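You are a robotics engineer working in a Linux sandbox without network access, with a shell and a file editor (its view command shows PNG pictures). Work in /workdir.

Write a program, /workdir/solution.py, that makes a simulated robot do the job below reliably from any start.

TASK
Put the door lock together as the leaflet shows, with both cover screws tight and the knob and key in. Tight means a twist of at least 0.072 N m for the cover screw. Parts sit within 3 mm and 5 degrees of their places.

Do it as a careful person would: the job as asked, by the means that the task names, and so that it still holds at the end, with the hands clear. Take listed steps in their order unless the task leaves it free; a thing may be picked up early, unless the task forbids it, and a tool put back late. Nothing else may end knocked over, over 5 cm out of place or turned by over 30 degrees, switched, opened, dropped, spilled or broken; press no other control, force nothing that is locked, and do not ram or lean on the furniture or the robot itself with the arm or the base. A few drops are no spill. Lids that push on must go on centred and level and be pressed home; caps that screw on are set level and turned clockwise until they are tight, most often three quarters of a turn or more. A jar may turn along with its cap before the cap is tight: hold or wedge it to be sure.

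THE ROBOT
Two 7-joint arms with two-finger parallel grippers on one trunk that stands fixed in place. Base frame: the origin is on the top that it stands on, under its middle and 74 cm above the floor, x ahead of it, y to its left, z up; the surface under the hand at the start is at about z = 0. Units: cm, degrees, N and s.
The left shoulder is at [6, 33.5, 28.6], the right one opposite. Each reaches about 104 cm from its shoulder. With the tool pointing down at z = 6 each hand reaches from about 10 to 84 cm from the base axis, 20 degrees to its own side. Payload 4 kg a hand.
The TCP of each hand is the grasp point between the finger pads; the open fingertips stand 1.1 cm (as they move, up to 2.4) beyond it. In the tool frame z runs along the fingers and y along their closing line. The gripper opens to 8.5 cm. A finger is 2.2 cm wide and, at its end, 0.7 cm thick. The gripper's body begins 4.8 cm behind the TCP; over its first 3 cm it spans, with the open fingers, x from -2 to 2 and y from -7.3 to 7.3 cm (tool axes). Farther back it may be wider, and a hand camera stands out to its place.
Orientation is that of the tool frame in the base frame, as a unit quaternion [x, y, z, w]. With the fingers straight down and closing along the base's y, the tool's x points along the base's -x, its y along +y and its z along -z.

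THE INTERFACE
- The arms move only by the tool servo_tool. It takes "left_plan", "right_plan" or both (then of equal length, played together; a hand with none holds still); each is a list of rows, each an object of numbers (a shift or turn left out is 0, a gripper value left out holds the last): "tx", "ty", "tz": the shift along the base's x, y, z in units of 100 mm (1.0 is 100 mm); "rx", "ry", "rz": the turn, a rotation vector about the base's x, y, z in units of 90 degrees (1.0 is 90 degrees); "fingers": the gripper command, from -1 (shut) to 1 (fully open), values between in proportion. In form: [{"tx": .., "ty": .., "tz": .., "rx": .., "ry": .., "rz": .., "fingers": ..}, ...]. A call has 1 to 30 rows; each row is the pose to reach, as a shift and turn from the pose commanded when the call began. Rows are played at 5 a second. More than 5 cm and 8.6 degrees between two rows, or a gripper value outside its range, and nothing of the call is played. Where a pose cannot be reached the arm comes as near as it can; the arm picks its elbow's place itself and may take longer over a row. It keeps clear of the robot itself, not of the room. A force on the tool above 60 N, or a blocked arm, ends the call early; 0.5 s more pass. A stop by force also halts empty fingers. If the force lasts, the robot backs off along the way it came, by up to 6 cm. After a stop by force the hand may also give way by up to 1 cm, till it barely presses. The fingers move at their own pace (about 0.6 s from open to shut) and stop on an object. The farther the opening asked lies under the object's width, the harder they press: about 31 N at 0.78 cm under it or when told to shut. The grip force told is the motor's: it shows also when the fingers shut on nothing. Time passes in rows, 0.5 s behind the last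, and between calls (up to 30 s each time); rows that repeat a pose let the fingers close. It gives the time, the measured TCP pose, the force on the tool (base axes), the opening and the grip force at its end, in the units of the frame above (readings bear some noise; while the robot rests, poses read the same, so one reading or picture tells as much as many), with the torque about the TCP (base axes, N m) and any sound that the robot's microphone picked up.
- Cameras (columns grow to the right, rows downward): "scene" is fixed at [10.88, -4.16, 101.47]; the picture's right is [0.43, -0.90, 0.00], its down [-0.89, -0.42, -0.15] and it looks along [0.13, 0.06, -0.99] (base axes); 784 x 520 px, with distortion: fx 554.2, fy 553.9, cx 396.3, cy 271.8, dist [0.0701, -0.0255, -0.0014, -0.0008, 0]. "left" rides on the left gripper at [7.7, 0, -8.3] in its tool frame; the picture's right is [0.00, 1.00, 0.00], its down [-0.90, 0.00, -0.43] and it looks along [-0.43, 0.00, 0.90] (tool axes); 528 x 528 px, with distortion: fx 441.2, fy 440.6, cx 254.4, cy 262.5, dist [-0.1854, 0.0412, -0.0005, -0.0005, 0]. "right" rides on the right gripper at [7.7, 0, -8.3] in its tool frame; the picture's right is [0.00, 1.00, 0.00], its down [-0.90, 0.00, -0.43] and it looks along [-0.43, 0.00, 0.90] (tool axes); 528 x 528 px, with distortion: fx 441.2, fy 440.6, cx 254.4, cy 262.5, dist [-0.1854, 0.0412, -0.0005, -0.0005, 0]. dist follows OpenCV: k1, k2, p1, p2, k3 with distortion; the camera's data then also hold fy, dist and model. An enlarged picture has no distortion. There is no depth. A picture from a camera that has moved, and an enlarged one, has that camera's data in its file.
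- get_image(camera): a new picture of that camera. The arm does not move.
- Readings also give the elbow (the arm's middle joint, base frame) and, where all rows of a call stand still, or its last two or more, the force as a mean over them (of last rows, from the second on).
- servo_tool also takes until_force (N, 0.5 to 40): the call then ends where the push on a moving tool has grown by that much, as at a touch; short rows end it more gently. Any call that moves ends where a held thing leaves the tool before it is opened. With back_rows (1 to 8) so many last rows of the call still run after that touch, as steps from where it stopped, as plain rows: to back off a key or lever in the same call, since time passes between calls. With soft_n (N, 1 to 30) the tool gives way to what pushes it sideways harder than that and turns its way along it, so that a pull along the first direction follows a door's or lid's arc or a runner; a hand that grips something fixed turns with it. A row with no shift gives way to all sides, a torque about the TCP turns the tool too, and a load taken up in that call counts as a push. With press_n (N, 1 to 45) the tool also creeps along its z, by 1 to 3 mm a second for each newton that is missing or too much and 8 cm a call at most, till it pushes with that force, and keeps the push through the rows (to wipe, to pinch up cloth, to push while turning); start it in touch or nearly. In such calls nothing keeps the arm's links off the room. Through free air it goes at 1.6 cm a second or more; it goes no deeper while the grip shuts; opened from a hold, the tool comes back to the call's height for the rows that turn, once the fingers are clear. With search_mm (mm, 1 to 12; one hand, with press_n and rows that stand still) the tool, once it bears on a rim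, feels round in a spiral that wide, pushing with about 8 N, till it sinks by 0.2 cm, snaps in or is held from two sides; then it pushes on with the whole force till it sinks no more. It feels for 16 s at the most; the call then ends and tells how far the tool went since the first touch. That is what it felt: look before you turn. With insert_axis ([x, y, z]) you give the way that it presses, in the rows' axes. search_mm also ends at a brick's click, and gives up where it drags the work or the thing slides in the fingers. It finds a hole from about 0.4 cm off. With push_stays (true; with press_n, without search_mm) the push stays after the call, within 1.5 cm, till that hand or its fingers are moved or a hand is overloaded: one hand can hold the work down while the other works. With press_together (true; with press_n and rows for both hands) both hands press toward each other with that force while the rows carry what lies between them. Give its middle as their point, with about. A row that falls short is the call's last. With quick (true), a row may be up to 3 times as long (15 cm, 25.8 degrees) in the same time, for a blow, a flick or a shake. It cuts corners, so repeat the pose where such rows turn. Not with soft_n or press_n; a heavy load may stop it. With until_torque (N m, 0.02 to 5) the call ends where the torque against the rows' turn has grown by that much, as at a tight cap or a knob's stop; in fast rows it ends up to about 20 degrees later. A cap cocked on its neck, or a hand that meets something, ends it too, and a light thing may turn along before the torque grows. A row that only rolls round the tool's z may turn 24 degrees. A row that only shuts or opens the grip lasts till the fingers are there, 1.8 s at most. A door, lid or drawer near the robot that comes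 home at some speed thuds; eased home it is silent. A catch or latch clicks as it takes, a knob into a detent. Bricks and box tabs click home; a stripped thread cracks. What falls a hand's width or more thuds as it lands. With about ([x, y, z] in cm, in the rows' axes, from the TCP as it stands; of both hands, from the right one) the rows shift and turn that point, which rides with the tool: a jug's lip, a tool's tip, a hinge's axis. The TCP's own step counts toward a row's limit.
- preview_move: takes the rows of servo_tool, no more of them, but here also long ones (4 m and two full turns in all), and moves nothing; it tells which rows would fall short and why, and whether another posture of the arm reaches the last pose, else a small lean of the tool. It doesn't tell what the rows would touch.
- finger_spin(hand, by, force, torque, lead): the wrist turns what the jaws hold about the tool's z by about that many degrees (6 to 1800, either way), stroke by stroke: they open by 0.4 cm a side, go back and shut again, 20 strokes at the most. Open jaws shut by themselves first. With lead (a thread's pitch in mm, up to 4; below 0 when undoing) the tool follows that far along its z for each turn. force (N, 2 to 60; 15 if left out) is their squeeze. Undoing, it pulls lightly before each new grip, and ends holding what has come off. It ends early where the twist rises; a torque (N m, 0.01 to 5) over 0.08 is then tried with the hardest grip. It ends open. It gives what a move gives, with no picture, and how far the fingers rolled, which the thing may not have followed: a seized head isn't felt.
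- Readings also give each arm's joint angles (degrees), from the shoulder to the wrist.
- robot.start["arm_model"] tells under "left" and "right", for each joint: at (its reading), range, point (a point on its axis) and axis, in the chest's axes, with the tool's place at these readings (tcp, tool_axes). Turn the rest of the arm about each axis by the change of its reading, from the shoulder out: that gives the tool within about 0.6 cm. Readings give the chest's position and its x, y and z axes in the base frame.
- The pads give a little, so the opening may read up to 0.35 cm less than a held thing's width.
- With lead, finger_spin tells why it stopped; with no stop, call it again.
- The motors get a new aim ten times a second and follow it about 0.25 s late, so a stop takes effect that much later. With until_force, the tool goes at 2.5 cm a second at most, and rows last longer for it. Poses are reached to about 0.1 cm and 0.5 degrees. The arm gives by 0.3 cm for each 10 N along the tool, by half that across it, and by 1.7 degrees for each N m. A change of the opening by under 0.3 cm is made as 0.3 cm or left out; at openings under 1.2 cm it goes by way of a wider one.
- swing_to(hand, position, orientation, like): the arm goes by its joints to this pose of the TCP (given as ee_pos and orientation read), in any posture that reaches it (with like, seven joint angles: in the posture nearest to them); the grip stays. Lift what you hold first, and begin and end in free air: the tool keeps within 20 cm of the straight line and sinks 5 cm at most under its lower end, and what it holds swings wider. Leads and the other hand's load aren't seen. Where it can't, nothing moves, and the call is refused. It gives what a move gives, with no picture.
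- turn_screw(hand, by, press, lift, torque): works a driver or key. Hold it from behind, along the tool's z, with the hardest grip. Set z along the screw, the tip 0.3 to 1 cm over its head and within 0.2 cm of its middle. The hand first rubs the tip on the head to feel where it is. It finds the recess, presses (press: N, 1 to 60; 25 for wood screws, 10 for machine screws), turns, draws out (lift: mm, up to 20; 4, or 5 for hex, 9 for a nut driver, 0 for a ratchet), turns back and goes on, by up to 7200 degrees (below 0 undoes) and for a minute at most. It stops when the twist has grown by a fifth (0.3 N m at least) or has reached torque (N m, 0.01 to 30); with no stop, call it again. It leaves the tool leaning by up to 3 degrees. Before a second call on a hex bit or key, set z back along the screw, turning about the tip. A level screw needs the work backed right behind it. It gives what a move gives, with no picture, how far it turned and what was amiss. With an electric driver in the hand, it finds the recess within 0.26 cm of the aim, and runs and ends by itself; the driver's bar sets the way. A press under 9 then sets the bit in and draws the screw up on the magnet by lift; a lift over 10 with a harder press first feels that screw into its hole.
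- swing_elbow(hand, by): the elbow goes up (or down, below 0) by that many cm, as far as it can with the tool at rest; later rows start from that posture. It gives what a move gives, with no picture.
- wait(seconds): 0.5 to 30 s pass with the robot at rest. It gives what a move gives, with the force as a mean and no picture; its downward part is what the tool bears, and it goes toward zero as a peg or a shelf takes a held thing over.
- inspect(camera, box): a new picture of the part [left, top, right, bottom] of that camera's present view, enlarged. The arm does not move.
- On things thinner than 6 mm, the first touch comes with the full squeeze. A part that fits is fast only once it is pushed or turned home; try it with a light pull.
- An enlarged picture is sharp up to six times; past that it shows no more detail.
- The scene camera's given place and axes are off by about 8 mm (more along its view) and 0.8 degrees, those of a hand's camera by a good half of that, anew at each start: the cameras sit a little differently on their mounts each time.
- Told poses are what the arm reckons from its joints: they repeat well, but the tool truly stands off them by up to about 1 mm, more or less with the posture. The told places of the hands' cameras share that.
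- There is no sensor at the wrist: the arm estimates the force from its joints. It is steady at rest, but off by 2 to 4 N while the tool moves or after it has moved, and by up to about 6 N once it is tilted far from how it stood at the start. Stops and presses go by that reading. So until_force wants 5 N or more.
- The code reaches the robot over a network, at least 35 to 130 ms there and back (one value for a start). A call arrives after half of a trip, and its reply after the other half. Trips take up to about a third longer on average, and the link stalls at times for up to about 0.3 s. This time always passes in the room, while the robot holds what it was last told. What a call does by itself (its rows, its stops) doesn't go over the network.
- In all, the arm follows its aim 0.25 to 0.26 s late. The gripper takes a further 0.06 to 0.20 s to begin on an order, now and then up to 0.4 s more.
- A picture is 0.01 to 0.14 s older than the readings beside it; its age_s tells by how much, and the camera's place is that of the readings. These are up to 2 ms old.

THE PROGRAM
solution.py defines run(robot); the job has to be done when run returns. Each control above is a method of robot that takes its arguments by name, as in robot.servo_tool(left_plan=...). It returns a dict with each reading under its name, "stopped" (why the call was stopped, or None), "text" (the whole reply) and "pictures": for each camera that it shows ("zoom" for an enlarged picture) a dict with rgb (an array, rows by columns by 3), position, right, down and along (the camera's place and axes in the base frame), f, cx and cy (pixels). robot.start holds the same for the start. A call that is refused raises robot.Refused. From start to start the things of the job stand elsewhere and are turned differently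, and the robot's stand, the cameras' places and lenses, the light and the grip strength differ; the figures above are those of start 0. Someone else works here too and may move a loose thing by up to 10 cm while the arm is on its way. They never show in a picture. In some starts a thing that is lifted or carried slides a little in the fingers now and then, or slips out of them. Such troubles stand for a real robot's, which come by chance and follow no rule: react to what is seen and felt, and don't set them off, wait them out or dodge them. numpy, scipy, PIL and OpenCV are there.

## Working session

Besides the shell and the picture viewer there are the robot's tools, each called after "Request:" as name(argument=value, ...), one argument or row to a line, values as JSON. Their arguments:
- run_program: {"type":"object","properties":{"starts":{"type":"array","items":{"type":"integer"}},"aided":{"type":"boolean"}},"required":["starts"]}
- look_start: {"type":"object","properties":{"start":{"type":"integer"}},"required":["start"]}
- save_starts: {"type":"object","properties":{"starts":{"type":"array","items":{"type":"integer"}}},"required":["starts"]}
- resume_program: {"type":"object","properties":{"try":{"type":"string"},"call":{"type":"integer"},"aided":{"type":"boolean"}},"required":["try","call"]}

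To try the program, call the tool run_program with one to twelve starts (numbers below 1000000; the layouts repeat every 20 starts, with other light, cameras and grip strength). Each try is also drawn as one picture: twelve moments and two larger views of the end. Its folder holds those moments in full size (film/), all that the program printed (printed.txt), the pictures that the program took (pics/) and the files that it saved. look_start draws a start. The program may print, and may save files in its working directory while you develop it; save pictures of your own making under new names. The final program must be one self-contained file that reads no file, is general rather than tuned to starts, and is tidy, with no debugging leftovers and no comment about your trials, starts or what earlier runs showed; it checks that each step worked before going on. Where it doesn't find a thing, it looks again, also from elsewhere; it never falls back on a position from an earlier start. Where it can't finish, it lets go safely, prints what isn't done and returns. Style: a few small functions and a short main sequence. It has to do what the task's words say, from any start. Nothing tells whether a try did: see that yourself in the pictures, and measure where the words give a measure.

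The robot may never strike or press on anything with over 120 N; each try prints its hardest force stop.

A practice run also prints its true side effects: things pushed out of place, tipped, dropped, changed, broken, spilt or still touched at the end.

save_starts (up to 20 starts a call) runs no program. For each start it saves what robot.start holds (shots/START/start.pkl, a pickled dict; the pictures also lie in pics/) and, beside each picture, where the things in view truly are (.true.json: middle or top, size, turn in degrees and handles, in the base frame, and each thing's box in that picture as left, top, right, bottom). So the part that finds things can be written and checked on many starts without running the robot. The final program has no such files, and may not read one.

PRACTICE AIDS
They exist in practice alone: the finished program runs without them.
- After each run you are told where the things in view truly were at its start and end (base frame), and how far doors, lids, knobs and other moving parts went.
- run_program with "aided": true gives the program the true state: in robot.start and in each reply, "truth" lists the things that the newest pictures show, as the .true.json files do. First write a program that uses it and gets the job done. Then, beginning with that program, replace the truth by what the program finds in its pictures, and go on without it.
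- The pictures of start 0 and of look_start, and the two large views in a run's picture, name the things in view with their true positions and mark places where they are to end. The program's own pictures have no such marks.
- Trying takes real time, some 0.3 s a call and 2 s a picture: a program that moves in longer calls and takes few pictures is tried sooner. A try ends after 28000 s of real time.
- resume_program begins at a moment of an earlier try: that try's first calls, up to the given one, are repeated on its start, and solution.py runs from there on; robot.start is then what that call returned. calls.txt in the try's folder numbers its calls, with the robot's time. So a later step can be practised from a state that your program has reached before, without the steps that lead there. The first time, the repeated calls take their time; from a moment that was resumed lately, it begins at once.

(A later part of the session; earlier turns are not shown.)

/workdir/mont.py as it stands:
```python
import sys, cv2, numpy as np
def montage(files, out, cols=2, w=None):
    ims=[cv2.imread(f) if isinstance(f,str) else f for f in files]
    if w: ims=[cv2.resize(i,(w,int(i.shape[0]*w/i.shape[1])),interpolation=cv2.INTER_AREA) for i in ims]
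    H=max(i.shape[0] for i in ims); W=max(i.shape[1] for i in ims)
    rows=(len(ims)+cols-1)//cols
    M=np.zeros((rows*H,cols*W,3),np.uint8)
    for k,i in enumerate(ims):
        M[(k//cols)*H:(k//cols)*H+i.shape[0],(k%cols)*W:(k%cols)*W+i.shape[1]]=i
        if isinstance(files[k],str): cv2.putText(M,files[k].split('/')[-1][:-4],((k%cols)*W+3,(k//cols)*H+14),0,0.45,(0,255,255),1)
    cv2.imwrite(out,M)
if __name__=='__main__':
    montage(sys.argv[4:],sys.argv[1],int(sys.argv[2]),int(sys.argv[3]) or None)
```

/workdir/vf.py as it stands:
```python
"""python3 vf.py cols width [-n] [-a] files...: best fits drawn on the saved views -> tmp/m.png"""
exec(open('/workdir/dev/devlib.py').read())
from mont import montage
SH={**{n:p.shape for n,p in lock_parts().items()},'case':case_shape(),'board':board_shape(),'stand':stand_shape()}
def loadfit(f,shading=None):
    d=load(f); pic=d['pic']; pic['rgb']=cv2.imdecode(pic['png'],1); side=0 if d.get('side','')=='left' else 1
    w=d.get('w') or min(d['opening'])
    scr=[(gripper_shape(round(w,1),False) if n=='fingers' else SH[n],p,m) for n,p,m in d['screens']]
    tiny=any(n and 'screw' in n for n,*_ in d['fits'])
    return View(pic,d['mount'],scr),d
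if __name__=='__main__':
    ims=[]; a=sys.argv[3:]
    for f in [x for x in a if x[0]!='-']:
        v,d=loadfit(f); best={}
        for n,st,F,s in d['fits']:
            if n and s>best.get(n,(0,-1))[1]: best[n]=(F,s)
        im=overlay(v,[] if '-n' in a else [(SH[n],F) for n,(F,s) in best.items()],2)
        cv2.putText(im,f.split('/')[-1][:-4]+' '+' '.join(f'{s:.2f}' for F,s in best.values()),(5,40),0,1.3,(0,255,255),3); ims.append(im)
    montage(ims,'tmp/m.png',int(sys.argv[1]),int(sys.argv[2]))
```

Request:
run_program(
  starts=[2,4,5,7,8,6,9,10],
  aided=true,
)

```text
start 2: the program ran to its end; ended at 316 s after 171 calls; force stops 0; side effects: none; picture: runs/033_start2/film.png
truly, at the start (base frame, cm): dead bolt middle [25.6, 14.7, 1.9], turned -130.0 degrees; lock lever middle [26.0, 31.2, 2.0], turned -90.0 degrees; lock lever middle [32.2, 31.2, 2.0], turned -90.0 degrees; lock lever middle [38.4, 31.2, 2.0], turned -90.0 degrees; latch follower middle [47.8, 29.4, 2.2], turned -110.0 degrees; spring latch middle [47.5, 18.5, 1.9], turned -90.0 degrees; lock cover middle [28.0, -21.0, 2.9], turned -90.0 degrees; door knob middle [36.8, 14.1, 4.8], turned 166.0 degrees; door key middle [47.7, 2.5, 4.8], turned -90.0 degrees; cover screw middle [51.2, -11.6, 1.3], turned 86.0 degrees; cover screw middle [47.9, -11.9, 1.3], turned -117.0 degrees; electric cross screwdriver middle [46.9, -26.5, 16.9], turned -90.0 degrees; way bar (green end pushed in: it drives in; red: o middle [46.4, -26.5, 11.8], slid to 0.5 (shut -0.5, open 0.5); lock case middle [34.0, -1.5, 2.5], turned -90.0 degrees; lock work board middle [36.5, -1.5, 2.3], turned -90.0 degrees; electric cross screwdriver shaft middle [47.0, -26.5, 6.5], turned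 to 0.0 degrees (shut 0.0, open 360.0)
truly, at the end (base frame, cm): dead bolt middle [31.6, 2.5, 2.3], turned -90.0 degrees; lock lever middle [26.0, 31.1, 2.0], turned -90.0 degrees; lock lever middle [32.2, 31.1, 2.0], turned -90.0 degrees; lock lever middle [36.8, -3.7, 1.6], turned -112.0 degrees; latch follower middle [47.8, 29.4, 2.2], turned -110.0 degrees; spring latch middle [47.5, 18.5, 1.9], turned -90.0 degrees; lock cover middle [28.0, -21.0, 2.9], turned -90.0 degrees; door knob middle [36.8, 14.1, 4.8], turned 166.0 degrees; door key middle [47.7, 2.5, 4.8], turned -90.0 degrees; cover screw middle [51.2, -11.6, 1.3], turned 86.0 degrees; cover screw middle [47.9, -11.9, 1.3], turned -117.0 degrees; electric cross screwdriver middle [46.9, -26.5, 16.9], turned -90.0 degrees; way bar (green end pushed in: it drives in; red: o middle [46.4, -26.5, 11.8], slid to 0.5 (shut -0.5, open 0.5); orange gym shorts middle [49.5, -59.1, 4.1], its own corners (two of the hem, then the upper outer ends) [[53.2, -61.3, 0.6], [52.4, -53.1, 0.6], [52.0, -51.6, 3.2], [60.6, -60.2, 1.9]], the middle of its top edge [50.9, -52.1, 7.6], 17% lying open; washing tub middle [48.5, -57.5, 5.0], turned -90.0 degrees; electric cross screwdriver shaft middle [47.0, -26.5, 6.5], turned to 0.0 degrees (shut 0.0, open 360.0)
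truly, parts that move: way bar (green end pushed in: it drives in; red: o slides from -5 (shut) to 5 (open) mm: 5 at the start, 5 to 5 on the way, 5 at the end; electric cross screwdriver shaft turns from 0 (shut) to 360 (open) degrees: 0 at the start, 0 to 0 on the way, 0 at the end
unfinished lever1 Unfinished('the lever 1 was not found')

start 4: the program ran to its end; ended at 1059 s after 492 calls; force stops 1, the hardest at 83 N; side effects: lock tools power was pushed out of place; lock tools power is still touched; picture: runs/033_start4/film.png
truly, at the start (base frame, cm): dead bolt middle [13.7, -3.7, 1.6], turned 35.0 degrees; lock lever middle [21.0, 21.2, 2.0], turned -90.0 degrees; lock lever middle [27.2, 21.2, 2.0], turned -90.0 degrees; lock lever middle [33.4, 21.2, 2.0], turned -90.0 degrees; latch follower middle [35.6, 26.6, 2.2], turned -135.0 degrees; spring latch middle [41.0, 13.0, 1.9], turned -99.0 degrees; lock cover middle [23.0, -31.0, 2.9], turned -90.0 degrees; door knob middle [42.5, -16.0, 5.1], turned -90.0 degrees; door key middle [42.7, -7.5, 4.8], turned -90.0 degrees; cover screw middle [35.7, -37.8, 1.3], turned 44.0 degrees; cover screw middle [45.4, -20.7, 1.3], turned -50.0 degrees; electric cross screwdriver middle [41.9, -36.5, 16.9], turned -90.0 degrees; way bar (green end pushed in: it drives in; red: o middle [41.4, -36.5, 11.8], slid to 0.5 (shut -0.5, open 0.5); tool block middle [42.0, -36.5, 4.5], turned -90.0 degrees; lock leaflet middle [58.7, -11.5, 13.3], turned -90.0 degrees; lock work board middle [31.5, -11.5, 2.3], turned -90.0 degrees
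truly, at the end (base frame, cm): dead bolt middle [26.5, -7.3, 2.3], turned -90.0 degrees; latch follower middle [31.4, -14.1, 2.3], turned -79.0 degrees; spring latch middle [31.4, -9.2, 2.3], turned -89.0 degrees; lock cover middle [28.9, -11.4, 4.0], turned -90.0 degrees; cover screw middle [35.7, -37.8, 1.3], turned 44.0 degrees; way bar (green end pushed in: it drives in; red: o middle [44.0, -37.0, 11.8], slid to 0.5 (shut -0.5, open 0.5); tool block middle [43.8, -36.3, 4.5], turned -104.0 degrees; electric cross screwdriver middle [44.0, -36.7, 16.9], turned 15.0 degrees; lock leaflet middle [58.7, -11.5, 13.3], turned -90.0 degrees; lock work board middle [31.5, -11.5, 2.3], turned -90.0 degrees; lock case middle [29.0, -11.4, 2.5], turned -90.0 degrees; cross screwdriver middle [29.0, -46.5, 2.5], turned 0.0 degrees; washing tub middle [43.5, -67.5, 5.0], turned -90.0 degrees; orange gym shorts middle [44.5, -69.1, 4.1], its own corners (two of the hem, then the upper outer ends) [[48.2, -71.3, 0.6], [47.4, -63.1, 0.6], [47.0, -61.6, 3.2], [55.6, -70.2, 1.9]], the middle of its top edge [45.9, -62.1, 7.6], 17% lying open
truly, parts that move: way bar (green end pushed in: it drives in; red: o slides from -5 (shut) to 5 (open) mm: 5 at the start, 5 to 5 on the way, 5 at the end; electric cross screwdriver shaft turns from 0 (shut) to 360 (open) degrees: -0 at the start, -419.6 to 0.1 on the way, -419.6 at the end
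unfinished screw2 Unfinished('the screw 2 could not be picked up')

start 5: the program ran to its end; ended at 333 s after 159 calls; force stops 0; side effects: none; picture: runs/033_start5/film.png
truly, at the start (base frame, cm): dead bolt middle [14.1, -8.7, 0.9], turned -175.0 degrees; lock lever middle [26.0, 26.2, 2.0], turned -90.0 degrees; lock lever middle [32.2, 26.2, 2.0], turned -90.0 degrees; lock lever middle [38.4, 26.2, 2.0], turned -90.0 degrees; latch follower middle [51.4, 12.1, 2.2], turned -148.0 degrees; spring latch middle [46.1, 12.6, 1.9], turned 95.0 degrees; lock cover middle [28.0, -26.0, 2.9], turned -90.0 degrees; door knob middle [49.0, -18.8, 4.8], turned 97.0 degrees; door key middle [47.7, -2.5, 4.8], turned -90.0 degrees; cover screw middle [48.7, -23.2, 1.3], turned -14.0 degrees; cover screw middle [38.9, -29.3, 1.3], turned -79.0 degrees; electric cross screwdriver middle [46.9, -31.5, 16.9], turned -90.0 degrees; way bar (green end pushed in: it drives in; red: o middle [46.4, -31.5, 11.8], slid to 0.5 (shut -0.5, open 0.5); electric cross screwdriver shaft middle [47.0, -31.5, 6.5], turned to -0.0 degrees (shut 0.0, open 360.0); tool block middle [47.0, -31.5, 4.5], turned -90.0 degrees; cross screwdriver middle [34.0, -41.5, 2.5], turned 0.0 degrees
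truly, at the end (base frame, cm): dead bolt middle [31.6, -2.5, 2.3], turned -90.0 degrees; lock lever middle [26.0, 26.2, 2.0], turned -90.0 degrees; lock lever middle [32.2, 26.2, 2.0], turned -90.0 degrees; lock lever middle [37.1, 26.1, 1.7], turned -90.0 degrees; latch follower middle [51.4, 12.1, 2.2], turned -148.0 degrees; spring latch middle [46.1, 12.6, 1.9], turned 95.0 degrees; lock cover middle [28.0, -26.0, 2.9], turned -90.0 degrees; door knob middle [49.0, -18.8, 4.8], turned 97.0 degrees; door key middle [47.7, -2.5, 4.8], turned -90.0 degrees; cover screw middle [48.7, -23.2, 1.3], turned -14.0 degrees; cover screw middle [38.9, -29.3, 1.3], turned -79.0 degrees; lock work board middle [36.5, -6.5, 2.3], turned -90.0 degrees; lock case middle [34.0, -6.5, 2.5], turned -90.0 degrees; lock leaflet middle [64.0, -4.7, 13.3], turned -90.0 degrees
truly, parts that move: way bar (green end pushed in: it drives in; red: o slides from -5 (shut) to 5 (open) mm: 5 at the start, 5 to 5 on the way, 5 at the end; electric cross screwdriver shaft turns from 0 (shut) to 360 (open) degrees: -0 at the start, -0 to -0 on the way, -0 at the end
unfinished lever1 Unfinished('the lever 1 could not be picked up')

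start 7: the program ran to its end; ended at 991 s after 501 calls; force stops 0; side effects: lock screw1 is still touched; picture: runs/033_start7/film.png
truly, at the start (base frame, cm): dead bolt middle [20.2, 3.9, 1.9], turned 101.0 degrees; lock lever middle [26.0, 26.2, 2.0], turned -90.0 degrees; lock lever middle [32.2, 26.2, 2.0], turned -90.0 degrees; lock lever middle [38.4, 26.2, 2.0], turned -90.0 degrees; latch follower middle [42.7, 20.4, 2.2], turned -46.0 degrees; spring latch middle [42.7, 11.5, 1.9], turned -142.0 degrees; lock cover middle [28.0, -26.0, 2.9], turned -90.0 degrees; door knob middle [46.9, -21.2, 4.8], turned -66.0 degrees; door key middle [47.7, -2.5, 4.8], turned -90.0 degrees; cover screw middle [46.4, 1.8, 1.3], turned -3.0 degrees; cover screw middle [49.5, -6.6, 1.3], turned -69.0 degrees; electric cross screwdriver middle [46.9, -31.5, 16.9], turned -90.0 degrees; way bar (green end pushed in: it drives in; red: o middle [46.4, -31.5, 11.8], slid to 0.5 (shut -0.5, open 0.5); electric cross screwdriver shaft middle [47.0, -31.5, 6.5], turned to -0.0 degrees (shut 0.0, open 360.0); tool block middle [47.0, -31.5, 4.5], turned -90.0 degrees; lock leaflet middle [63.7, -6.5, 13.3], turned -90.0 degrees
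truly, at the end (base frame, cm): dead bolt middle [31.6, -2.5, 2.3], turned -90.0 degrees; latch follower middle [36.3, -9.2, 2.3], turned -91.0 degrees; spring latch middle [36.3, -4.2, 2.3], turned -90.0 degrees; lock cover middle [33.9, -6.5, 4.0], turned -89.0 degrees; door knob middle [46.9, -21.2, 4.8], turned -66.0 degrees; door key middle [47.7, -2.5, 4.8], turned -90.0 degrees; cover screw middle [33.7, -1.9, 4.9], turned 144.0 degrees; cover screw middle [49.5, -6.6, 1.3], turned -69.0 degrees; lock case middle [33.9, -6.5, 2.5], turned -90.0 degrees; lock work board middle [36.5, -6.5, 2.3], turned -90.0 degrees; lock leaflet middle [63.7, -6.5, 13.3], turned -90.0 degrees; tool block middle [47.0, -31.5, 4.5], turned -90.0 degrees; electric cross screwdriver middle [46.9, -31.4, 16.9], turned -90.0 degrees
truly, parts that move: way bar (green end pushed in: it drives in; red: o slides from -5 (shut) to 5 (open) mm: 5 at the start, 5 to 5 on the way, 5 at the end; electric cross screwdriver shaft turns from 0 (shut) to 360 (open) degrees: -0 at the start, -0 to 0.2 on the way, 0.2 at the end
unfinished screw1 Unfinished('the screw 1 does not go in')

start 8: the program ran to its end; ended at 796 s after 393 calls; force stops 0; side effects: lock tools power is still touched; picture: runs/033_start8/film.png
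truly, at the start (base frame, cm): dead bolt middle [10.4, 0.8, 0.9], turned 125.0 degrees; lock lever middle [21.0, 26.2, 2.0], turned -90.0 degrees; lock lever middle [27.2, 26.2, 2.0], turned -90.0 degrees; lock lever middle [33.4, 26.2, 2.0], turned -90.0 degrees; latch follower middle [30.3, 14.3, 2.2], turned -153.0 degrees; spring latch middle [42.9, 24.4, 1.9], turned -70.0 degrees; lock cover middle [23.0, -26.0, 2.9], turned -90.0 degrees; door knob middle [41.6, 7.0, 4.8], turned -87.0 degrees; door key middle [42.7, -2.5, 4.8], turned -90.0 degrees; cover screw middle [38.2, -16.0, 1.3], turned 28.0 degrees; cover screw middle [32.1, -30.0, 1.3], turned -44.0 degrees; electric cross screwdriver middle [41.9, -31.5, 16.9], turned -90.0 degrees; way bar (green end pushed in: it drives in; red: o middle [41.4, -31.5, 11.8], slid to 0.5 (shut -0.5, open 0.5); electric cross screwdriver shaft middle [42.0, -31.5, 6.5], turned to -0.0 degrees (shut 0.0, open 360.0); tool block middle [42.0, -31.5, 4.5], turned -90.0 degrees; lock leaflet middle [58.7, -6.5, 13.3], turned -90.0 degrees
truly, at the end (base frame, cm): dead bolt middle [26.6, -2.2, 2.3], turned -91.0 degrees; latch follower middle [31.4, -9.2, 2.3], turned -91.0 degrees; spring latch middle [31.4, -4.2, 2.3], turned -91.0 degrees; lock cover middle [29.0, -6.4, 4.0], turned -91.0 degrees; door knob middle [41.6, 7.0, 4.8], turned -87.0 degrees; door key middle [42.7, -2.5, 4.8], turned -90.0 degrees; cover screw middle [29.1, -2.0, 2.8], turned 7.0 degrees; cover screw middle [25.9, -12.2, 2.8], turned 68.0 degrees; electric cross screwdriver middle [26.0, -11.9, 21.6], turned -89.0 degrees; way bar (green end pushed in: it drives in; red: o middle [25.4, -12.0, 16.5], slid to 0.5 (shut -0.5, open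 0.5); electric cross screwdriver shaft middle [25.9, -12.1, 11.2], turned to -4979.3 degrees (shut 0.0, open 360.0); lock case middle [29.0, -6.5, 2.5], turned -91.0 degrees; lock work board middle [31.5, -6.5, 2.3], turned -90.0 degrees; tool block middle [41.9, -31.5, 4.5], turned -90.0 degrees; lock leaflet middle [58.7, -6.5, 13.3], turned -90.0 degrees; cross screwdriver middle [29.0, -41.5, 2.5], turned 0.0 degrees
truly, parts that move: way bar (green end pushed in: it drives in; red: o slides from -5 (shut) to 5 (open) mm: 5 at the start, 5 to 5 on the way, 5 at the end; electric cross screwdriver shaft turns from 0 (shut) to 360 (open) degrees: -0 at the start, -4979.3 to -0 on the way, -4979.3 at the end
unfinished tightening Unfinished('screw 2 is not tight')

start 6: the program ran to its end; ended at 977 s after 595 calls; force stops 0; side effects: none; picture: runs/033_start6/film.png
truly, at the start (base frame, cm): dead bolt middle [21.5, 12.3, 1.9], turned 177.0 degrees; lock lever middle [26.0, 26.2, 2.0], turned -90.0 degrees; lock lever middle [32.2, 26.2, 2.0], turned -90.0 degrees; lock lever middle [38.4, 26.2, 2.0], turned -90.0 degrees; latch follower middle [38.6, 17.0, 2.2], turned -39.0 degrees; spring latch middle [47.2, 14.2, 1.9], turned -73.0 degrees; lock cover middle [28.0, -26.0, 2.9], turned -90.0 degrees; door knob middle [45.5, -15.6, 4.8], turned -5.0 degrees; door key middle [47.7, -2.5, 4.8], turned -90.0 degrees; cover screw middle [48.5, -22.8, 1.3], turned -79.0 degrees; cover screw middle [51.7, -0.6, 1.3], turned 41.0 degrees; electric cross screwdriver middle [46.9, -31.5, 16.9], turned -90.0 degrees; way bar (green end pushed in: it drives in; red: o middle [46.4, -31.5, 11.8], slid to 0.5 (shut -0.5, open 0.5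); lock leaflet middle [63.7, -6.5, 13.3], turned -90.0 degrees; lock work board middle [36.5, -6.5, 2.3], turned -90.0 degrees; lock case middle [34.0, -6.5, 2.5], turned -90.0 degrees
truly, at the end (base frame, cm): dead bolt middle [31.5, -2.3, 2.3], turned -90.0 degrees; latch follower middle [36.3, -9.2, 2.3], turned -90.0 degrees; spring latch middle [36.3, -4.1, 2.3], turned -90.0 degrees; lock cover middle [33.9, -6.5, 4.0], turned -89.0 degrees; door knob middle [45.5, -15.6, 4.8], turned -5.0 degrees; door key middle [47.7, -2.5, 4.8], turned -90.0 degrees; cover screw middle [30.5, -11.6, 3.8], turned -159.0 degrees; cover screw middle [33.9, -1.9, 3.3], turned 81.0 degrees; electric cross screwdriver middle [46.9, -31.4, 16.9], turned -90.0 degrees; way bar (green end pushed in: it drives in; red: o middle [46.4, -31.4, 11.8], slid to 0.5 (shut -0.5, open 0.5); tool block middle [47.0, -31.5, 4.5], turned -90.0 degrees; washing tub middle [48.5, -62.5, 5.0], turned -90.0 degrees; cross screwdriver middle [34.0, -41.5, 2.5], turned 0.0 degrees; orange gym shorts middle [49.5, -64.1, 4.1], its own corners (two of the hem, then the upper outer ends) [[53.2, -66.3, 0.6], [52.4, -58.1, 0.6], [52.0, -56.6, 3.2], [60.6, -65.2, 1.9]], the middle of its top edge [50.9, -57.1, 7.6], 17% lying open
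truly, parts that move: way bar (green end pushed in: it drives in; red: o slides from -5 (shut) to 5 (open) mm: 5 at the start, 5 to 5 on the way, 5 at the end; electric cross screwdriver shaft turns from 0 (shut) to 360 (open) degrees: -0 at the start, -0 to 0.1 on the way, 0.1 at the end
unfinished screw2 Unfinished('the screw 2 was not found')

start 9: the program ran to its end; ended at 762 s after 498 calls; force stops 0; side effects: none; picture: runs/033_start9/film.png
truly, at the start (base frame, cm): dead bolt middle [24.9, 27.6, 1.9], turned 152.0 degrees; lock lever middle [21.0, 36.2, 2.0], turned -90.0 degrees; lock lever middle [27.2, 36.2, 2.0], turned -90.0 degrees; lock lever middle [33.4, 36.2, 2.0], turned -90.0 degrees; latch follower middle [36.9, 44.8, 2.2], turned 0.0 degrees; spring latch middle [46.1, 30.8, 1.8], turned 178.0 degrees; lock cover middle [23.0, -16.0, 2.9], turned -90.0 degrees; door knob middle [44.3, -6.8, 4.8], turned -153.0 degrees; door key middle [42.7, 7.5, 4.8], turned -90.0 degrees; cover screw middle [37.6, 3.2, 1.3], turned -45.0 degrees; cover screw middle [33.3, -18.1, 1.3], turned -165.0 degrees; electric cross screwdriver middle [41.9, -21.5, 16.9], turned -90.0 degrees; way bar (green end pushed in: it drives in; red: o middle [41.4, -21.5, 11.8], slid to 0.5 (shut -0.5, open 0.5); lock case middle [29.0, 3.5, 2.5], turned -90.0 degrees; electric cross screwdriver shaft middle [42.0, -21.5, 6.5], turned to -0.0 degrees (shut 0.0, open 360.0); lock work board middle [31.5, 3.5, 2.3], turned -90.0 degrees
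truly, at the end (base frame, cm): dead bolt middle [26.6, 7.6, 2.3], turned -91.0 degrees; latch follower middle [31.3, 0.7, 2.3], turned -91.0 degrees; spring latch middle [31.5, 5.8, 2.3], turned -91.0 degrees; lock cover middle [29.0, 3.5, 4.0], turned -91.0 degrees; door knob middle [40.7, -10.1, 2.6], turned -105.0 degrees; door key middle [42.7, 7.5, 4.8], turned -90.0 degrees; cover screw middle [29.1, 8.0, 2.8], turned -7.0 degrees; cover screw middle [25.9, -2.2, 2.8], turned -152.0 degrees; orange gym shorts middle [44.5, -54.1, 4.1], its own corners (two of the hem, then the upper outer ends) [[48.2, -56.3, 0.6], [47.4, -48.1, 0.6], [47.0, -46.6, 3.2], [55.6, -55.2, 1.9]], the middle of its top edge [45.9, -47.1, 7.6], 17% lying open; electric cross screwdriver middle [41.7, -21.3, 16.9], turned -90.0 degrees; washing tub middle [43.5, -52.5, 5.0], turned -90.0 degrees; way bar (green end pushed in: it drives in; red: o middle [41.3, -21.4, 11.8], slid to 0.5 (shut -0.5, open 0.5); electric cross screwdriver shaft middle [42.0, -21.5, 6.5], turned to -4649.2 degrees (shut 0.0, open 360.0); cross screwdriver middle [29.0, -31.5, 2.5], turned 0.0 degrees; tool block middle [42.0, -21.5, 4.5], turned -90.0 degrees
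truly, parts that move: way bar (green end pushed in: it drives in; red: o slides from -5 (shut) to 5 (open) mm: 5 at the start, 5 to 5 on the way, 5 at the end; electric cross screwdriver shaft turns from 0 (shut) to 360 (open) degrees: -0 at the start, -4649.2 to 0.4 on the way, -4649.2 at the end
unfinished knob Unfinished('the knob was not found')

start 10: the program ran to its end; ended at 926 s after 480 calls; force stops 0; side effects: none; picture: runs/033_start10/film.png
truly, at the start (base frame, cm): dead bolt middle [23.2, -0.5, 1.9], turned 91.0 degrees; lock lever middle [26.0, 21.2, 2.0], turned -90.0 degrees; lock lever middle [32.2, 21.2, 2.0], turned -90.0 degrees; lock lever middle [38.4, 21.2, 2.0], turned -90.0 degrees; latch follower middle [40.0, 28.8, 2.2], turned -150.0 degrees; spring latch middle [51.3, 16.5, 1.9], turned -37.0 degrees; lock cover middle [28.0, -31.0, 2.9], turned -90.0 degrees; door knob middle [45.0, -26.6, 4.8], turned 92.0 degrees; door key middle [47.7, -7.5, 4.8], turned -90.0 degrees; cover screw middle [40.3, -32.5, 1.3], turned -132.0 degrees; cover screw middle [40.6, -37.3, 1.3], turned -60.0 degrees; electric cross screwdriver middle [46.9, -36.5, 16.9], turned -90.0 degrees; way bar (green end pushed in: it drives in; red: o middle [46.4, -36.5, 11.8], slid to 0.5 (shut -0.5, open 0.5); electric cross screwdriver shaft middle [47.0, -36.5, 6.5], turned to -0.0 degrees (shut 0.0, open 360.0); tool block middle [47.0, -36.5, 4.5], turned -90.0 degrees; lock leaflet middle [64.3, -14.2, 13.3], turned -90.0 degrees
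truly, at the end (base frame, cm): dead bolt middle [31.5, -7.5, 2.3], turned -90.0 degrees; lock lever middle [31.5, -9.9, 2.6], turned -90.0 degrees; lock lever middle [31.5, -9.8, 2.3], turned -89.0 degrees; lock lever middle [31.5, -9.9, 2.0], turned -90.0 degrees; latch follower middle [36.3, -14.2, 2.3], turned -90.0 degrees; spring latch middle [51.3, 16.5, 1.9], turned -37.0 degrees; lock cover middle [28.0, -31.0, 2.9], turned -90.0 degrees; door knob middle [45.0, -26.6, 4.8], turned 92.0 degrees; door key middle [47.7, -7.5, 4.8], turned -90.0 degrees; cover screw middle [40.3, -32.5, 1.3], turned -132.0 degrees; cover screw middle [40.6, -37.3, 1.3], turned -60.0 degrees; electric cross screwdriver middle [46.9, -36.5, 16.9], turned -90.0 degrees; way bar (green end pushed in: it drives in; red: o middle [46.4, -36.5, 11.8], slid to 0.5 (shut -0.5, open 0.5); electric cross screwdriver shaft middle [47.0, -36.5, 6.5], turned to -0.1 degrees (shut 0.0, open 360.0); tool block middle [47.0, -36.5, 4.5], turned -90.0 degrees; cross screwdriver middle [34.0, -46.5, 2.5], turned 0.0 degrees
truly, parts that move: way bar (green end pushed in: it drives in; red: o slides from -5 (shut) to 5 (open) mm: 5 at the start, 5 to 5 on the way, 5 at the end; electric cross screwdriver shaft turns from 0 (shut) to 360 (open) degrees: -0 at the start, -0.2 to -0 on the way, -0.1 at the end
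unfinished latch Unfinished('the latch could not be picked up')
```

```bash
cd /workdir; python3 sm.py runs/033_*; grep -h -c REFUSED runs/033_*/log.txt; echo; sed -n '/===== deadbolt/,$p' runs/033_start2/log.txt | grep -v ' reg ' | cut -c1-170 | head -70
```

```text
033_start10 480 fin:N27 dea lev1:f1 lev2 lev3 fol FAIL lat:f7N121
033_start2 171 fin:N18 dea:s8 FAIL lev1:D1N16
033_start4 492 fin:N15 dea lev1 lev2 lev3 fol lat:s1 cov:s3 scr1:p2s10 FAIL scr2:f7N8F1T7
033_start5 159 fin:N22 dea FAIL lev1:f7s9
033_start6 595 fin:N17 dea lev1 lev2 lev3 fol lat:s6 cov:s1 scr1:p2f1s32N1 FAIL scr2:p3f2s26N7
033_start7 501 fin:N17 dea lev1 lev2 lev3:p3D2N2 fol lat:p2f2s5 cov FAIL scr1:p2f5s41N5
033_start8 393 fin:N6 dea lev1 lev2 lev3 fol:s1 lat cov:s1 scr1:p2s1 scr2:p3f1s2N1 FAIL tig
033_start9 498 fin:N22 dea:s1 lev1 lev2 lev3 fol:s1 lat:f1s1 cov scr1:p2s5 scr2:p2s19 tig FAIL kno:f1N43
0
0
9
0
2
2
1
3

[105] ===== deadbolt t 181.5
[105] PLAN lever 1 4.40 31.05 0.80 | 0.0 0.0 -0.0 -> [-2.4  0. ] left hold 0 [89.9  0.   3.8  1.1]
[111] examine lever 1 l 1.00 (3: 1.00) 1.00 4.37 30.95 0.89 | -0.0 0.0 -0.0 1.00
[113] examine lever 1 l 1.00 (3: 1.00) 1.00 4.37 30.96 0.88 | -0.0 0.0 -0.0 1.00
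[115] creep 1.16 True left [-0.06 -0.03 -0.07] F [-0.6 -1.3  0.2]
[116] shut 2.21 40.9
[116] pick True w [2.21, 3.04]
[117]   STOP servo_tool stopped in row 20 (left hand): the held thing left the tool; the commanded pose is now the
[117] DROPPED lever 1 -2.44 0.05 4.51 | 0.1 0.0 -0.1 w 0.0 thud
[124] examine lever 1 l 0.29 (66: 0.54) 0.44 4.40 31.05 0.80 | 0.0 0.0 -0.0 NO
[125] examine lever 1 l 0.45 (66: 0.65) 0.43 12.49 17.55 0.00 | -0.0 -0.0 -173.6 NO
[126] examine lever 1 l 0.20 (36: 0.49) 0.46 14.86 17.40 0.00 | 0.0 0.0 173.6 NO
[130] examine lever 1 l 0.33 (36: 0.67) 0.26 4.40 31.05 0.80 | 0.0 0.0 -0.0 NO
[131] examine lever 1 l 0.23 (36: 0.51) 0.27 12.48 17.18 0.00 | -0.0 -0.0 -173.6 NO
[132] examine lever 1 l 0.33 (33: 0.79) 0.30 14.84 13.75 0.00 | 0.0 0.0 6.4 NO
[133] examine lever 1 l 0.29 (36: 0.54) 0.20 15.15 21.78 0.00 | 0.0 0.0 173.6 NO
[138] examine lever 1 r 0.26 (66: 0.50) 0.27 12.38 17.87 0.00 | 0.0 0.0 -173.4 NO
[143] examine lever 1 r 0.27 (36: 0.38) 0.16 5.67 -9.78 -0.00 | -0.0 -0.0 173.7 NO
[148] examine lever 1 l 0.31 (66: 0.60) 0.53 4.40 31.05 0.80 | 0.0 0.0 -0.0 NO
[149] examine lever 1 l 0.43 (66: 0.67) 0.00 12.25 17.27 0.00 | -0.0 -0.0 -173.6 NO
[150] examine lever 1 l 0.34 (66: 0.54) 0.53 14.77 17.27 0.00 | 0.0 0.0 173.6 NO
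[153] examine lever 1 l 0.44 (36: 0.52) 0.21 12.84 13.92 0.00 | 0.0 0.0 -6.4 NO
[159] examine lever 1 r 0.31 (36: 0.43) 0.30 5.57 -10.59 -0.00 | -0.0 -0.0 173.7 NO
[160] examine lever 1 r 0.40 (66: 0.67) 0.40 5.58 -15.19 -0.00 | -0.0 -0.0 173.7 NO
[166] examine lever 1 l 0.25 (36: 0.59) 0.24 4.40 31.05 0.80 | 0.0 0.0 -0.0 NO
[171] unfinished lever1 Unfinished('the lever 1 was not found')
```

```bash
cd /workdir && sed -n '/===== deadbolt/,$p' runs/033_start5/log.txt | grep -v ' reg ' | cut -c1-150 | head -32; echo; sed -n '/===== follower/,$p' runs/033_start10/log.txt | grep -v ' reg ' | cut -c1-150 | head -24; grep -h latch runs/033_start10/log.txt | head -3;  grep -h REFUSED runs/033_*/log.txt | cut -c1-200 | cut -d' ' -f4- | sort | uniq -c
```

```text
[96] ===== deadbolt t 154.5
[96] PLAN lever 1 4.40 31.05 0.80 | -0.0 0.0 -0.0 -> [-2.4  0. ] left hold 0 [90.1  0.   3.8  1.1]
[100] examine lever 1 l 0.98 (3: 0.98) 0.98 4.42 31.01 0.93 | -0.0 -0.0 0.1 0.98
[102] examine lever 1 l 1.00 (3: 1.00) 1.00 4.42 30.99 0.94 | -0.0 -0.0 0.1 1.00
[104] creep 1.15 True left [ 0.04 -0.    0.05] F [0.6 1.5 0.5]
[105] shut 0.0 25.9
[107] pick False w [3.8, 8.53]
[107] PLAN lever 1 4.42 30.99 0.94 | -0.0 -0.0 0.1 -> [-2.4  0. ] left hold 1 [90.1  0.   3.8  1.4]
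[109] examine lever 1 l 0.49 (18: 0.94) 0.44 3.31 30.98 0.57 | 0.3 -28.6 -0.2 0.94
[109] pick False w [3.8, 8.53]
[109] PLAN lever 1 3.31 30.98 0.57 | 0.3 -28.6 -0.2 -> [-2.4  0. ] right hold 1 [269.7   0.    2.8   2.5]
[115] examine lever 1 r 0.45 (3: 0.97) 0.52 3.17 30.99 0.66 | -0.0 -29.6 -0.1 0.97
[117] examine lever 1 r 0.42 (3: 0.99) 0.36 3.12 30.97 0.65 | 0.2 -29.6 -0.2 0.99
[119]   STOP servo_tool stopped in row 11 (right hand): the force on the tool changed by as much as was asked; the
[119] creep 2.78 False left [-0.03 -0.02  0.58] F [-1.2 -0.3  3. ]
[120]   STOP servo_tool stopped in row 3 (right hand): the force on the tool changed by as much as was asked; the 
[120] creep 0.58 False left [-0.01  0.03  0.58] F [-1.2 -1.2  0.9]
[122] pick False w [3.8, 2.81]
[122] PLAN lever 1 3.12 30.97 0.65 | 0.2 -29.6 -0.2 -> [-2.4  0. ] right hold 1 [269.6   0.    2.8   3.5]
[124] examine lever 1 r 0.48 (3: 0.97) 0.49 3.15 31.00 0.64 | 0.0 -29.7 -0.1 0.97
[126] examine lever 1 r 0.42 (3: 1.00) 0.41 3.17 30.93 0.59 | -0.0 -29.3 -0.5 1.00
[128]   STOP servo_tool stopped in row 12 (right hand): the force on the tool changed by as much as was asked; the
[128] creep 2.91 False left [-0.01 -0.03  0.62] F [-1.3 -0.9 -1.8]
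[129]   STOP servo_tool stopped in row 3 (right hand): the force on the tool changed by as much as was asked; the 
[129] creep 0.62 False left [ 0.01 -0.05  0.62] F [-1.7 -0.8  0.4]
[131] pick False w [3.8, 2.81]
[131] PLAN lever 1 3.17 30.93 0.59 | -0.0 -29.3 -0.5 -> [-7.2 15.2] right hold 1 [269.3   0.    2.8   7.9]
[133] examine lever 1 r 0.50 (3: 0.97) 0.52 3.15 30.96 0.63 | -0.0 -29.5 -0.1 0.97
[135] examine lever 1 r 0.34 (3: 1.00) 0.34 3.11 31.02 0.63 | 0.2 -29.1 0.0 1.00
[137]   STOP servo_tool stopped in row 12 (right hand): the force on the tool changed by as much as was asked; the
[137] creep 2.86 False left [-0.02  0.01  0.6 ] F [-1.6  0.4  2. ]
[138]   STOP servo_tool stopped in row 3 (right hand): the force on the tool changed by as much as was asked; the 

[212] ===== follower t 312.6
[212] PLAN latch 20.78 25.41 -0.05 | 0.0 -0.0 53.2 -> [ 2.4 -2. ] left hold 0 [143.6  10.    1.6   1.5]
[216] examine latch l 0.82 (3: 0.84) 0.81 20.78 25.41 -0.05 | 0.0 -0.0 53.2 NO
[216] pick False w [1.55, 2.71]
[221] examine latch l 0.88 (3: 0.88) 0.88 21.01 25.24 -0.01 | 0.0 0.0 52.0 NO
[222] examine latch l 0.83 (3: 0.85) 0.82 21.18 25.69 -0.01 | -0.0 0.0 -118.2 NO
[223] examine latch l 0.30 (33: 0.87) 0.85 21.12 24.88 -0.01 | 0.0 0.0 65.1 NO
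[224] examine latch l 0.33 (66: 0.40) 0.35 20.74 25.77 -0.01 | 0.0 0.0 143.6 NO
[227] examine latch l 0.79 (3: 0.79) 0.79 20.97 25.33 -0.05 | 0.0 0.0 52.9 0.79
[227] PLAN latch 20.97 25.33 -0.05 | 0.0 0.0 52.9 -> [ 2.4 -2. ] left hold 0 [143.3  10.    1.6   1.5]
[230] examine latch l 0.78 (3: 0.79) 0.78 20.97 25.33 -0.05 | 0.0 0.0 52.9 NO
[230] pick False w [1.55, 2.71]
[235] examine latch l 0.86 (3: 0.86) 0.85 21.10 25.15 -0.01 | 0.0 0.0 52.0 NO
[236] examine latch l 0.74 (3: 0.82) 0.71 20.88 25.80 -0.01 | -0.0 0.0 -118.2 NO
[237] examine latch l 0.21 (66: 0.61) 0.25 20.82 25.81 -0.01 | 0.0 0.0 146.9 NO
[238] examine latch l 0.30 (36: 0.86) 0.85 21.22 25.64 -0.01 | 0.0 0.0 38.9 NO
[241] examine latch l 0.84 (3: 0.87) 0.73 21.22 25.39 -0.01 | 0.0 0.0 55.2 NO
[242] examine latch l 0.19 (36: 0.41) 0.31 20.98 25.98 -0.01 | 0.0 0.0 150.2 NO
[243] examine latch l 0.33 (36: 0.88) 0.76 20.99 25.68 -0.01 | 0.0 0.0 38.9 NO
[244] examine latch l 0.34 (66: 0.50) 0.31 20.75 25.75 -0.01 | -0.0 0.0 -26.6 NO
[249] examine latch r 0.77 (3: 0.77) 0.76 20.86 25.34 0.06 | -0.0 -0.0 53.2 0.77
[249] PLAN latch 20.86 25.34 0.06 | -0.0 -0.0 53.2 -> [ 2.4 -2. ] left hold 0 [143.4  10.    2.3   1.2]
[253] examine latch l 0.80 (3: 0.84) 0.80 20.86 25.34 0.06 | -0.0 -0.0 53.2 NO
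[253] pick False w [2.28, 2.71]
[38] examine latch l 0.20 (6: 0.22) 0.21 -10.93 7.40 0.00 | 0.0 0.0 6.4 NO
[39] examine latch l 0.14 (6: 0.14) 0.12 -11.52 7.12 0.00 | 0.0 0.0 -85.2 NO
[40] examine latch l 0.20 (6: 0.81) 0.78 20.78 25.41 -0.05 | 0.0 -0.0 53.2 0.78
     17 REFUSED swing_to it found no way there; nothing moved
```

```bash
cd /workdir && grep -H DROPPED runs/*/log.txt | cut -c1-120; echo; sed -n '/===== tightening/,$p' runs/033_start9/log.txt | grep -v ' reg ' | cut -c1-150 | head -8; grep -n 'examine knob' runs/033_start9/log.txt | head -3; echo;  sed -n '/===== screw2/,$p' runs/033_start8/log.txt | grep -v ' reg ' | cut -c1-190 | head -40
```

```text
runs/023_start6/log.txt:[335] DROPPED screw 1 13.74 -17.02 1.92 | -27.7 78.1 32.1 w 0.0 None
runs/024_start6/log.txt:[429] DROPPED screw 1 -0.81 3.46 2.29 | 6.2 3.6 -85.3 w 0.0 None
runs/030_start7/log.txt:[77] DROPPED dead bolt -13.42 14.63 4.00 | -0.0 -0.2 -174.3 w 0.0 None
runs/030_start7/log.txt:[97] DROPPED dead bolt 1.63 2.64 4.36 | 0.3 0.1 52.0 w 0.0 None
runs/033_start2/log.txt:[117] DROPPED lever 1 -2.44 0.05 4.51 | 0.1 0.0 -0.1 w 0.0 thud
runs/033_start7/log.txt:[149] DROPPED lever 3 -3.38 19.14 3.46 | 0.3 0.1 0.3 w 0.0 None
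runs/033_start7/log.txt:[167] DROPPED lever 3 -1.94 2.90 3.94 | 0.4 0.1 0.5 w 0.0 None

[414] ===== tightening t 666.2
[414] PLAN knob 15.45 -10.33 -0.02 | 0.0 0.0 14.6 -> [ 2.4 -2.7] right hold 0 [313.8   0.    6.4   1. ]
[417] examine knob r 0.95 (4: 0.95) 0.93 15.61 -9.99 0.15 | -0.1 -0.0 17.3 0.95
[419] examine knob r 0.10 (4: 0.19) 0.19 15.61 -9.99 0.15 | -0.1 -0.0 17.3 NO
[419] pick False w [3.0, 6.42]
[422] examine knob r 0.17 (4: 0.26) 0.26 13.50 -4.50 0.30 | 0.0 -0.0 0.0 NO
[423] examine knob r 0.26 (4: 0.30) 0.27 22.83 3.49 0.01 | -0.1 -0.1 -21.7 NO
[424] examine knob r 0.18 (4: 0.25) 0.25 17.70 -21.66 0.05 | -0.1 -0.1 -29.2 NO
14:[49] examine knob l 0.00 (4: 0.00) 0.00 13.50 -4.50 0.30 | 0.0 0.0 -0.0 NO
15:[50] examine knob l 0.28 (4: 0.28) 0.26 22.95 3.06 0.00 | 0.0 0.0 -7.5 NO
16:[51] examine knob l 0.13 (4: 0.23) 0.21 11.19 24.55 0.00 | 0.0 0.0 37.5 NO

[329] ===== screw2 t 630.0
[329] PLAN driver 13.00 -25.00 0.60 | -0.0 0.0 0.0 -> [ 13. -25.] right hold 0 [180.2   0.    5.8   1.5]
[333] examine driver r 0.73 (4: 0.87) 0.82 12.83 -25.12 0.74 | -0.1 -0.1 -1.1 0.73
[335] examine driver r 0.73 (4: 0.96) 0.96 12.83 -25.15 0.62 | -0.2 -0.1 -0.5 0.73
[337] creep 3.99 True left [-0.    0.06 -0.04] F [1.3 1.8 1.2]
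[338] shut 4.2 26.5
[338] pick True w [2.45, 4.2]
[341] measure 0.88 0.96 hand 0.04 -0.11 0.11 | -0.0 -0.1 -0.1  off -12.87 29.46 5.08 | 0.3 -0.1 -0.2 w 4.20
[344] measure 0.92 0.92 hand -0.05 -0.01 0.02 | 0.0 0.2 0.1  off -12.99 29.57 3.36 | 0.3 0.1 0.4 w 4.20
[346]   STOP turn_screw the twist has grown
[346] driver True the twist has grown click
[348] measure 0.94 0.94 hand 0.01 -0.08 -0.03 | -0.1 -0.0 0.1  off -12.96 29.40 2.22 | -0.9 0.3 1.6 w 4.20
[352] measure 0.94 0.94 hand 0.01 0.01 -0.02 | 0.0 0.0 -0.1  off -16.04 19.21 4.92 | -0.1 0.0 0.2 w 4.20
[355] measure 0.92 0.92 hand 0.00 0.09 0.05 | 0.1 -0.0 -0.1  off -16.03 19.19 3.48 | -0.0 -0.0 0.2 w 4.20
[357]   STOP turn_screw the twist has grown
[357] driver True the twist has grown click
[359] measure 0.94 0.94 hand -0.03 -0.11 -0.01 | -0.2 0.0 0.1  off -16.01 19.11 2.30 | 0.1 -0.4 1.9 w 4.20
[363] measure 0.90 0.90 hand 0.00 0.05 -0.00 | 0.1 -0.0 -0.0  off -15.93 19.16 4.84 | -0.3 -0.1 0.3 w 4.20
[366] measure 0.92 0.92 hand 0.02 -0.03 -0.00 | -0.0 0.1 0.1  off -16.02 19.23 3.46 | 0.5 0.1 0.2 w 4.20
[368]   STOP turn_screw the twist has grown
[368] driver True the twist has grown click, click
[370] measure 0.94 0.94 hand 0.02 -0.01 -0.01 | -0.0 -0.0 -0.1  off -16.00 19.07 2.32 | -0.5 0.2 2.2 w 4.20
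[374] measure 0.92 0.92 hand -0.05 -0.05 -0.01 | -0.1 0.1 -0.0  off -16.05 19.18 4.86 | -0.1 0.0 0.4 w 4.20
[377] measure 0.92 0.93 hand 0.06 0.03 0.07 | 0.0 -0.1 0.1  off -16.01 19.19 3.51 | -0.2 -0.0 0.1 w 4.20
[379]   STOP turn_screw the twist has grown
[379] driver True the twist has grown click, click
[381] measure 0.95 0.95 hand -0.06 0.04 -0.04 | 0.1 0.1 -0.2  off -16.00 19.10 2.31 | 0.7 -0.3 2.6 w 4.20
[385] measure 0.93 0.93 hand 0.01 0.01 0.00 | 0.1 -0.1 -0.1  off -15.95 19.19 4.90 | 0.2 0.0 0.4 w 4.20
[388] measure 0.94 0.94 hand -0.03 0.00 0.01 | -0.0 0.1 0.1  off -15.99 19.19 3.36 | -0.1 -0.4 -0.2 w 4.20
[390]   STOP turn_screw the twist has grown
[390] driver True the twist has grown click, click
[392] measure 0.94 0.94 hand -0.00 -0.02 -0.04 | -0.0 0.1 0.1  off -16.00 19.10 2.33 | -1.0 0.4 2.5 w 4.20
[393] unfinished tightening Unfinished('screw 2 is not tight')
```

```bash
cd /workdir && ls runs/033_start9/fits | grep -E '^4(1[4-9]|2[0-2])'; python3 vf.py 3 500 runs/033_start9/fits/417_ex0.pkl runs/033_start9/fits/419_ex0.pkl runs/033_start9/fits/422_ex0.pkl; sed -n '414,422p' runs/033_start9/calls.txt | cut -c1-200
```

```text
417_ex0.pkl
419_ex0.pkl
422_ex0.pkl
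414 672.2 s inspect
415 673.8 s servo_tool
416 673.9 s inspect
417 677.1 s servo_tool
418 677.1 s get_image
419 677.4 s inspect
420 677.6 s inspect
421 677.9 s inspect
422 678.2 s inspect
```

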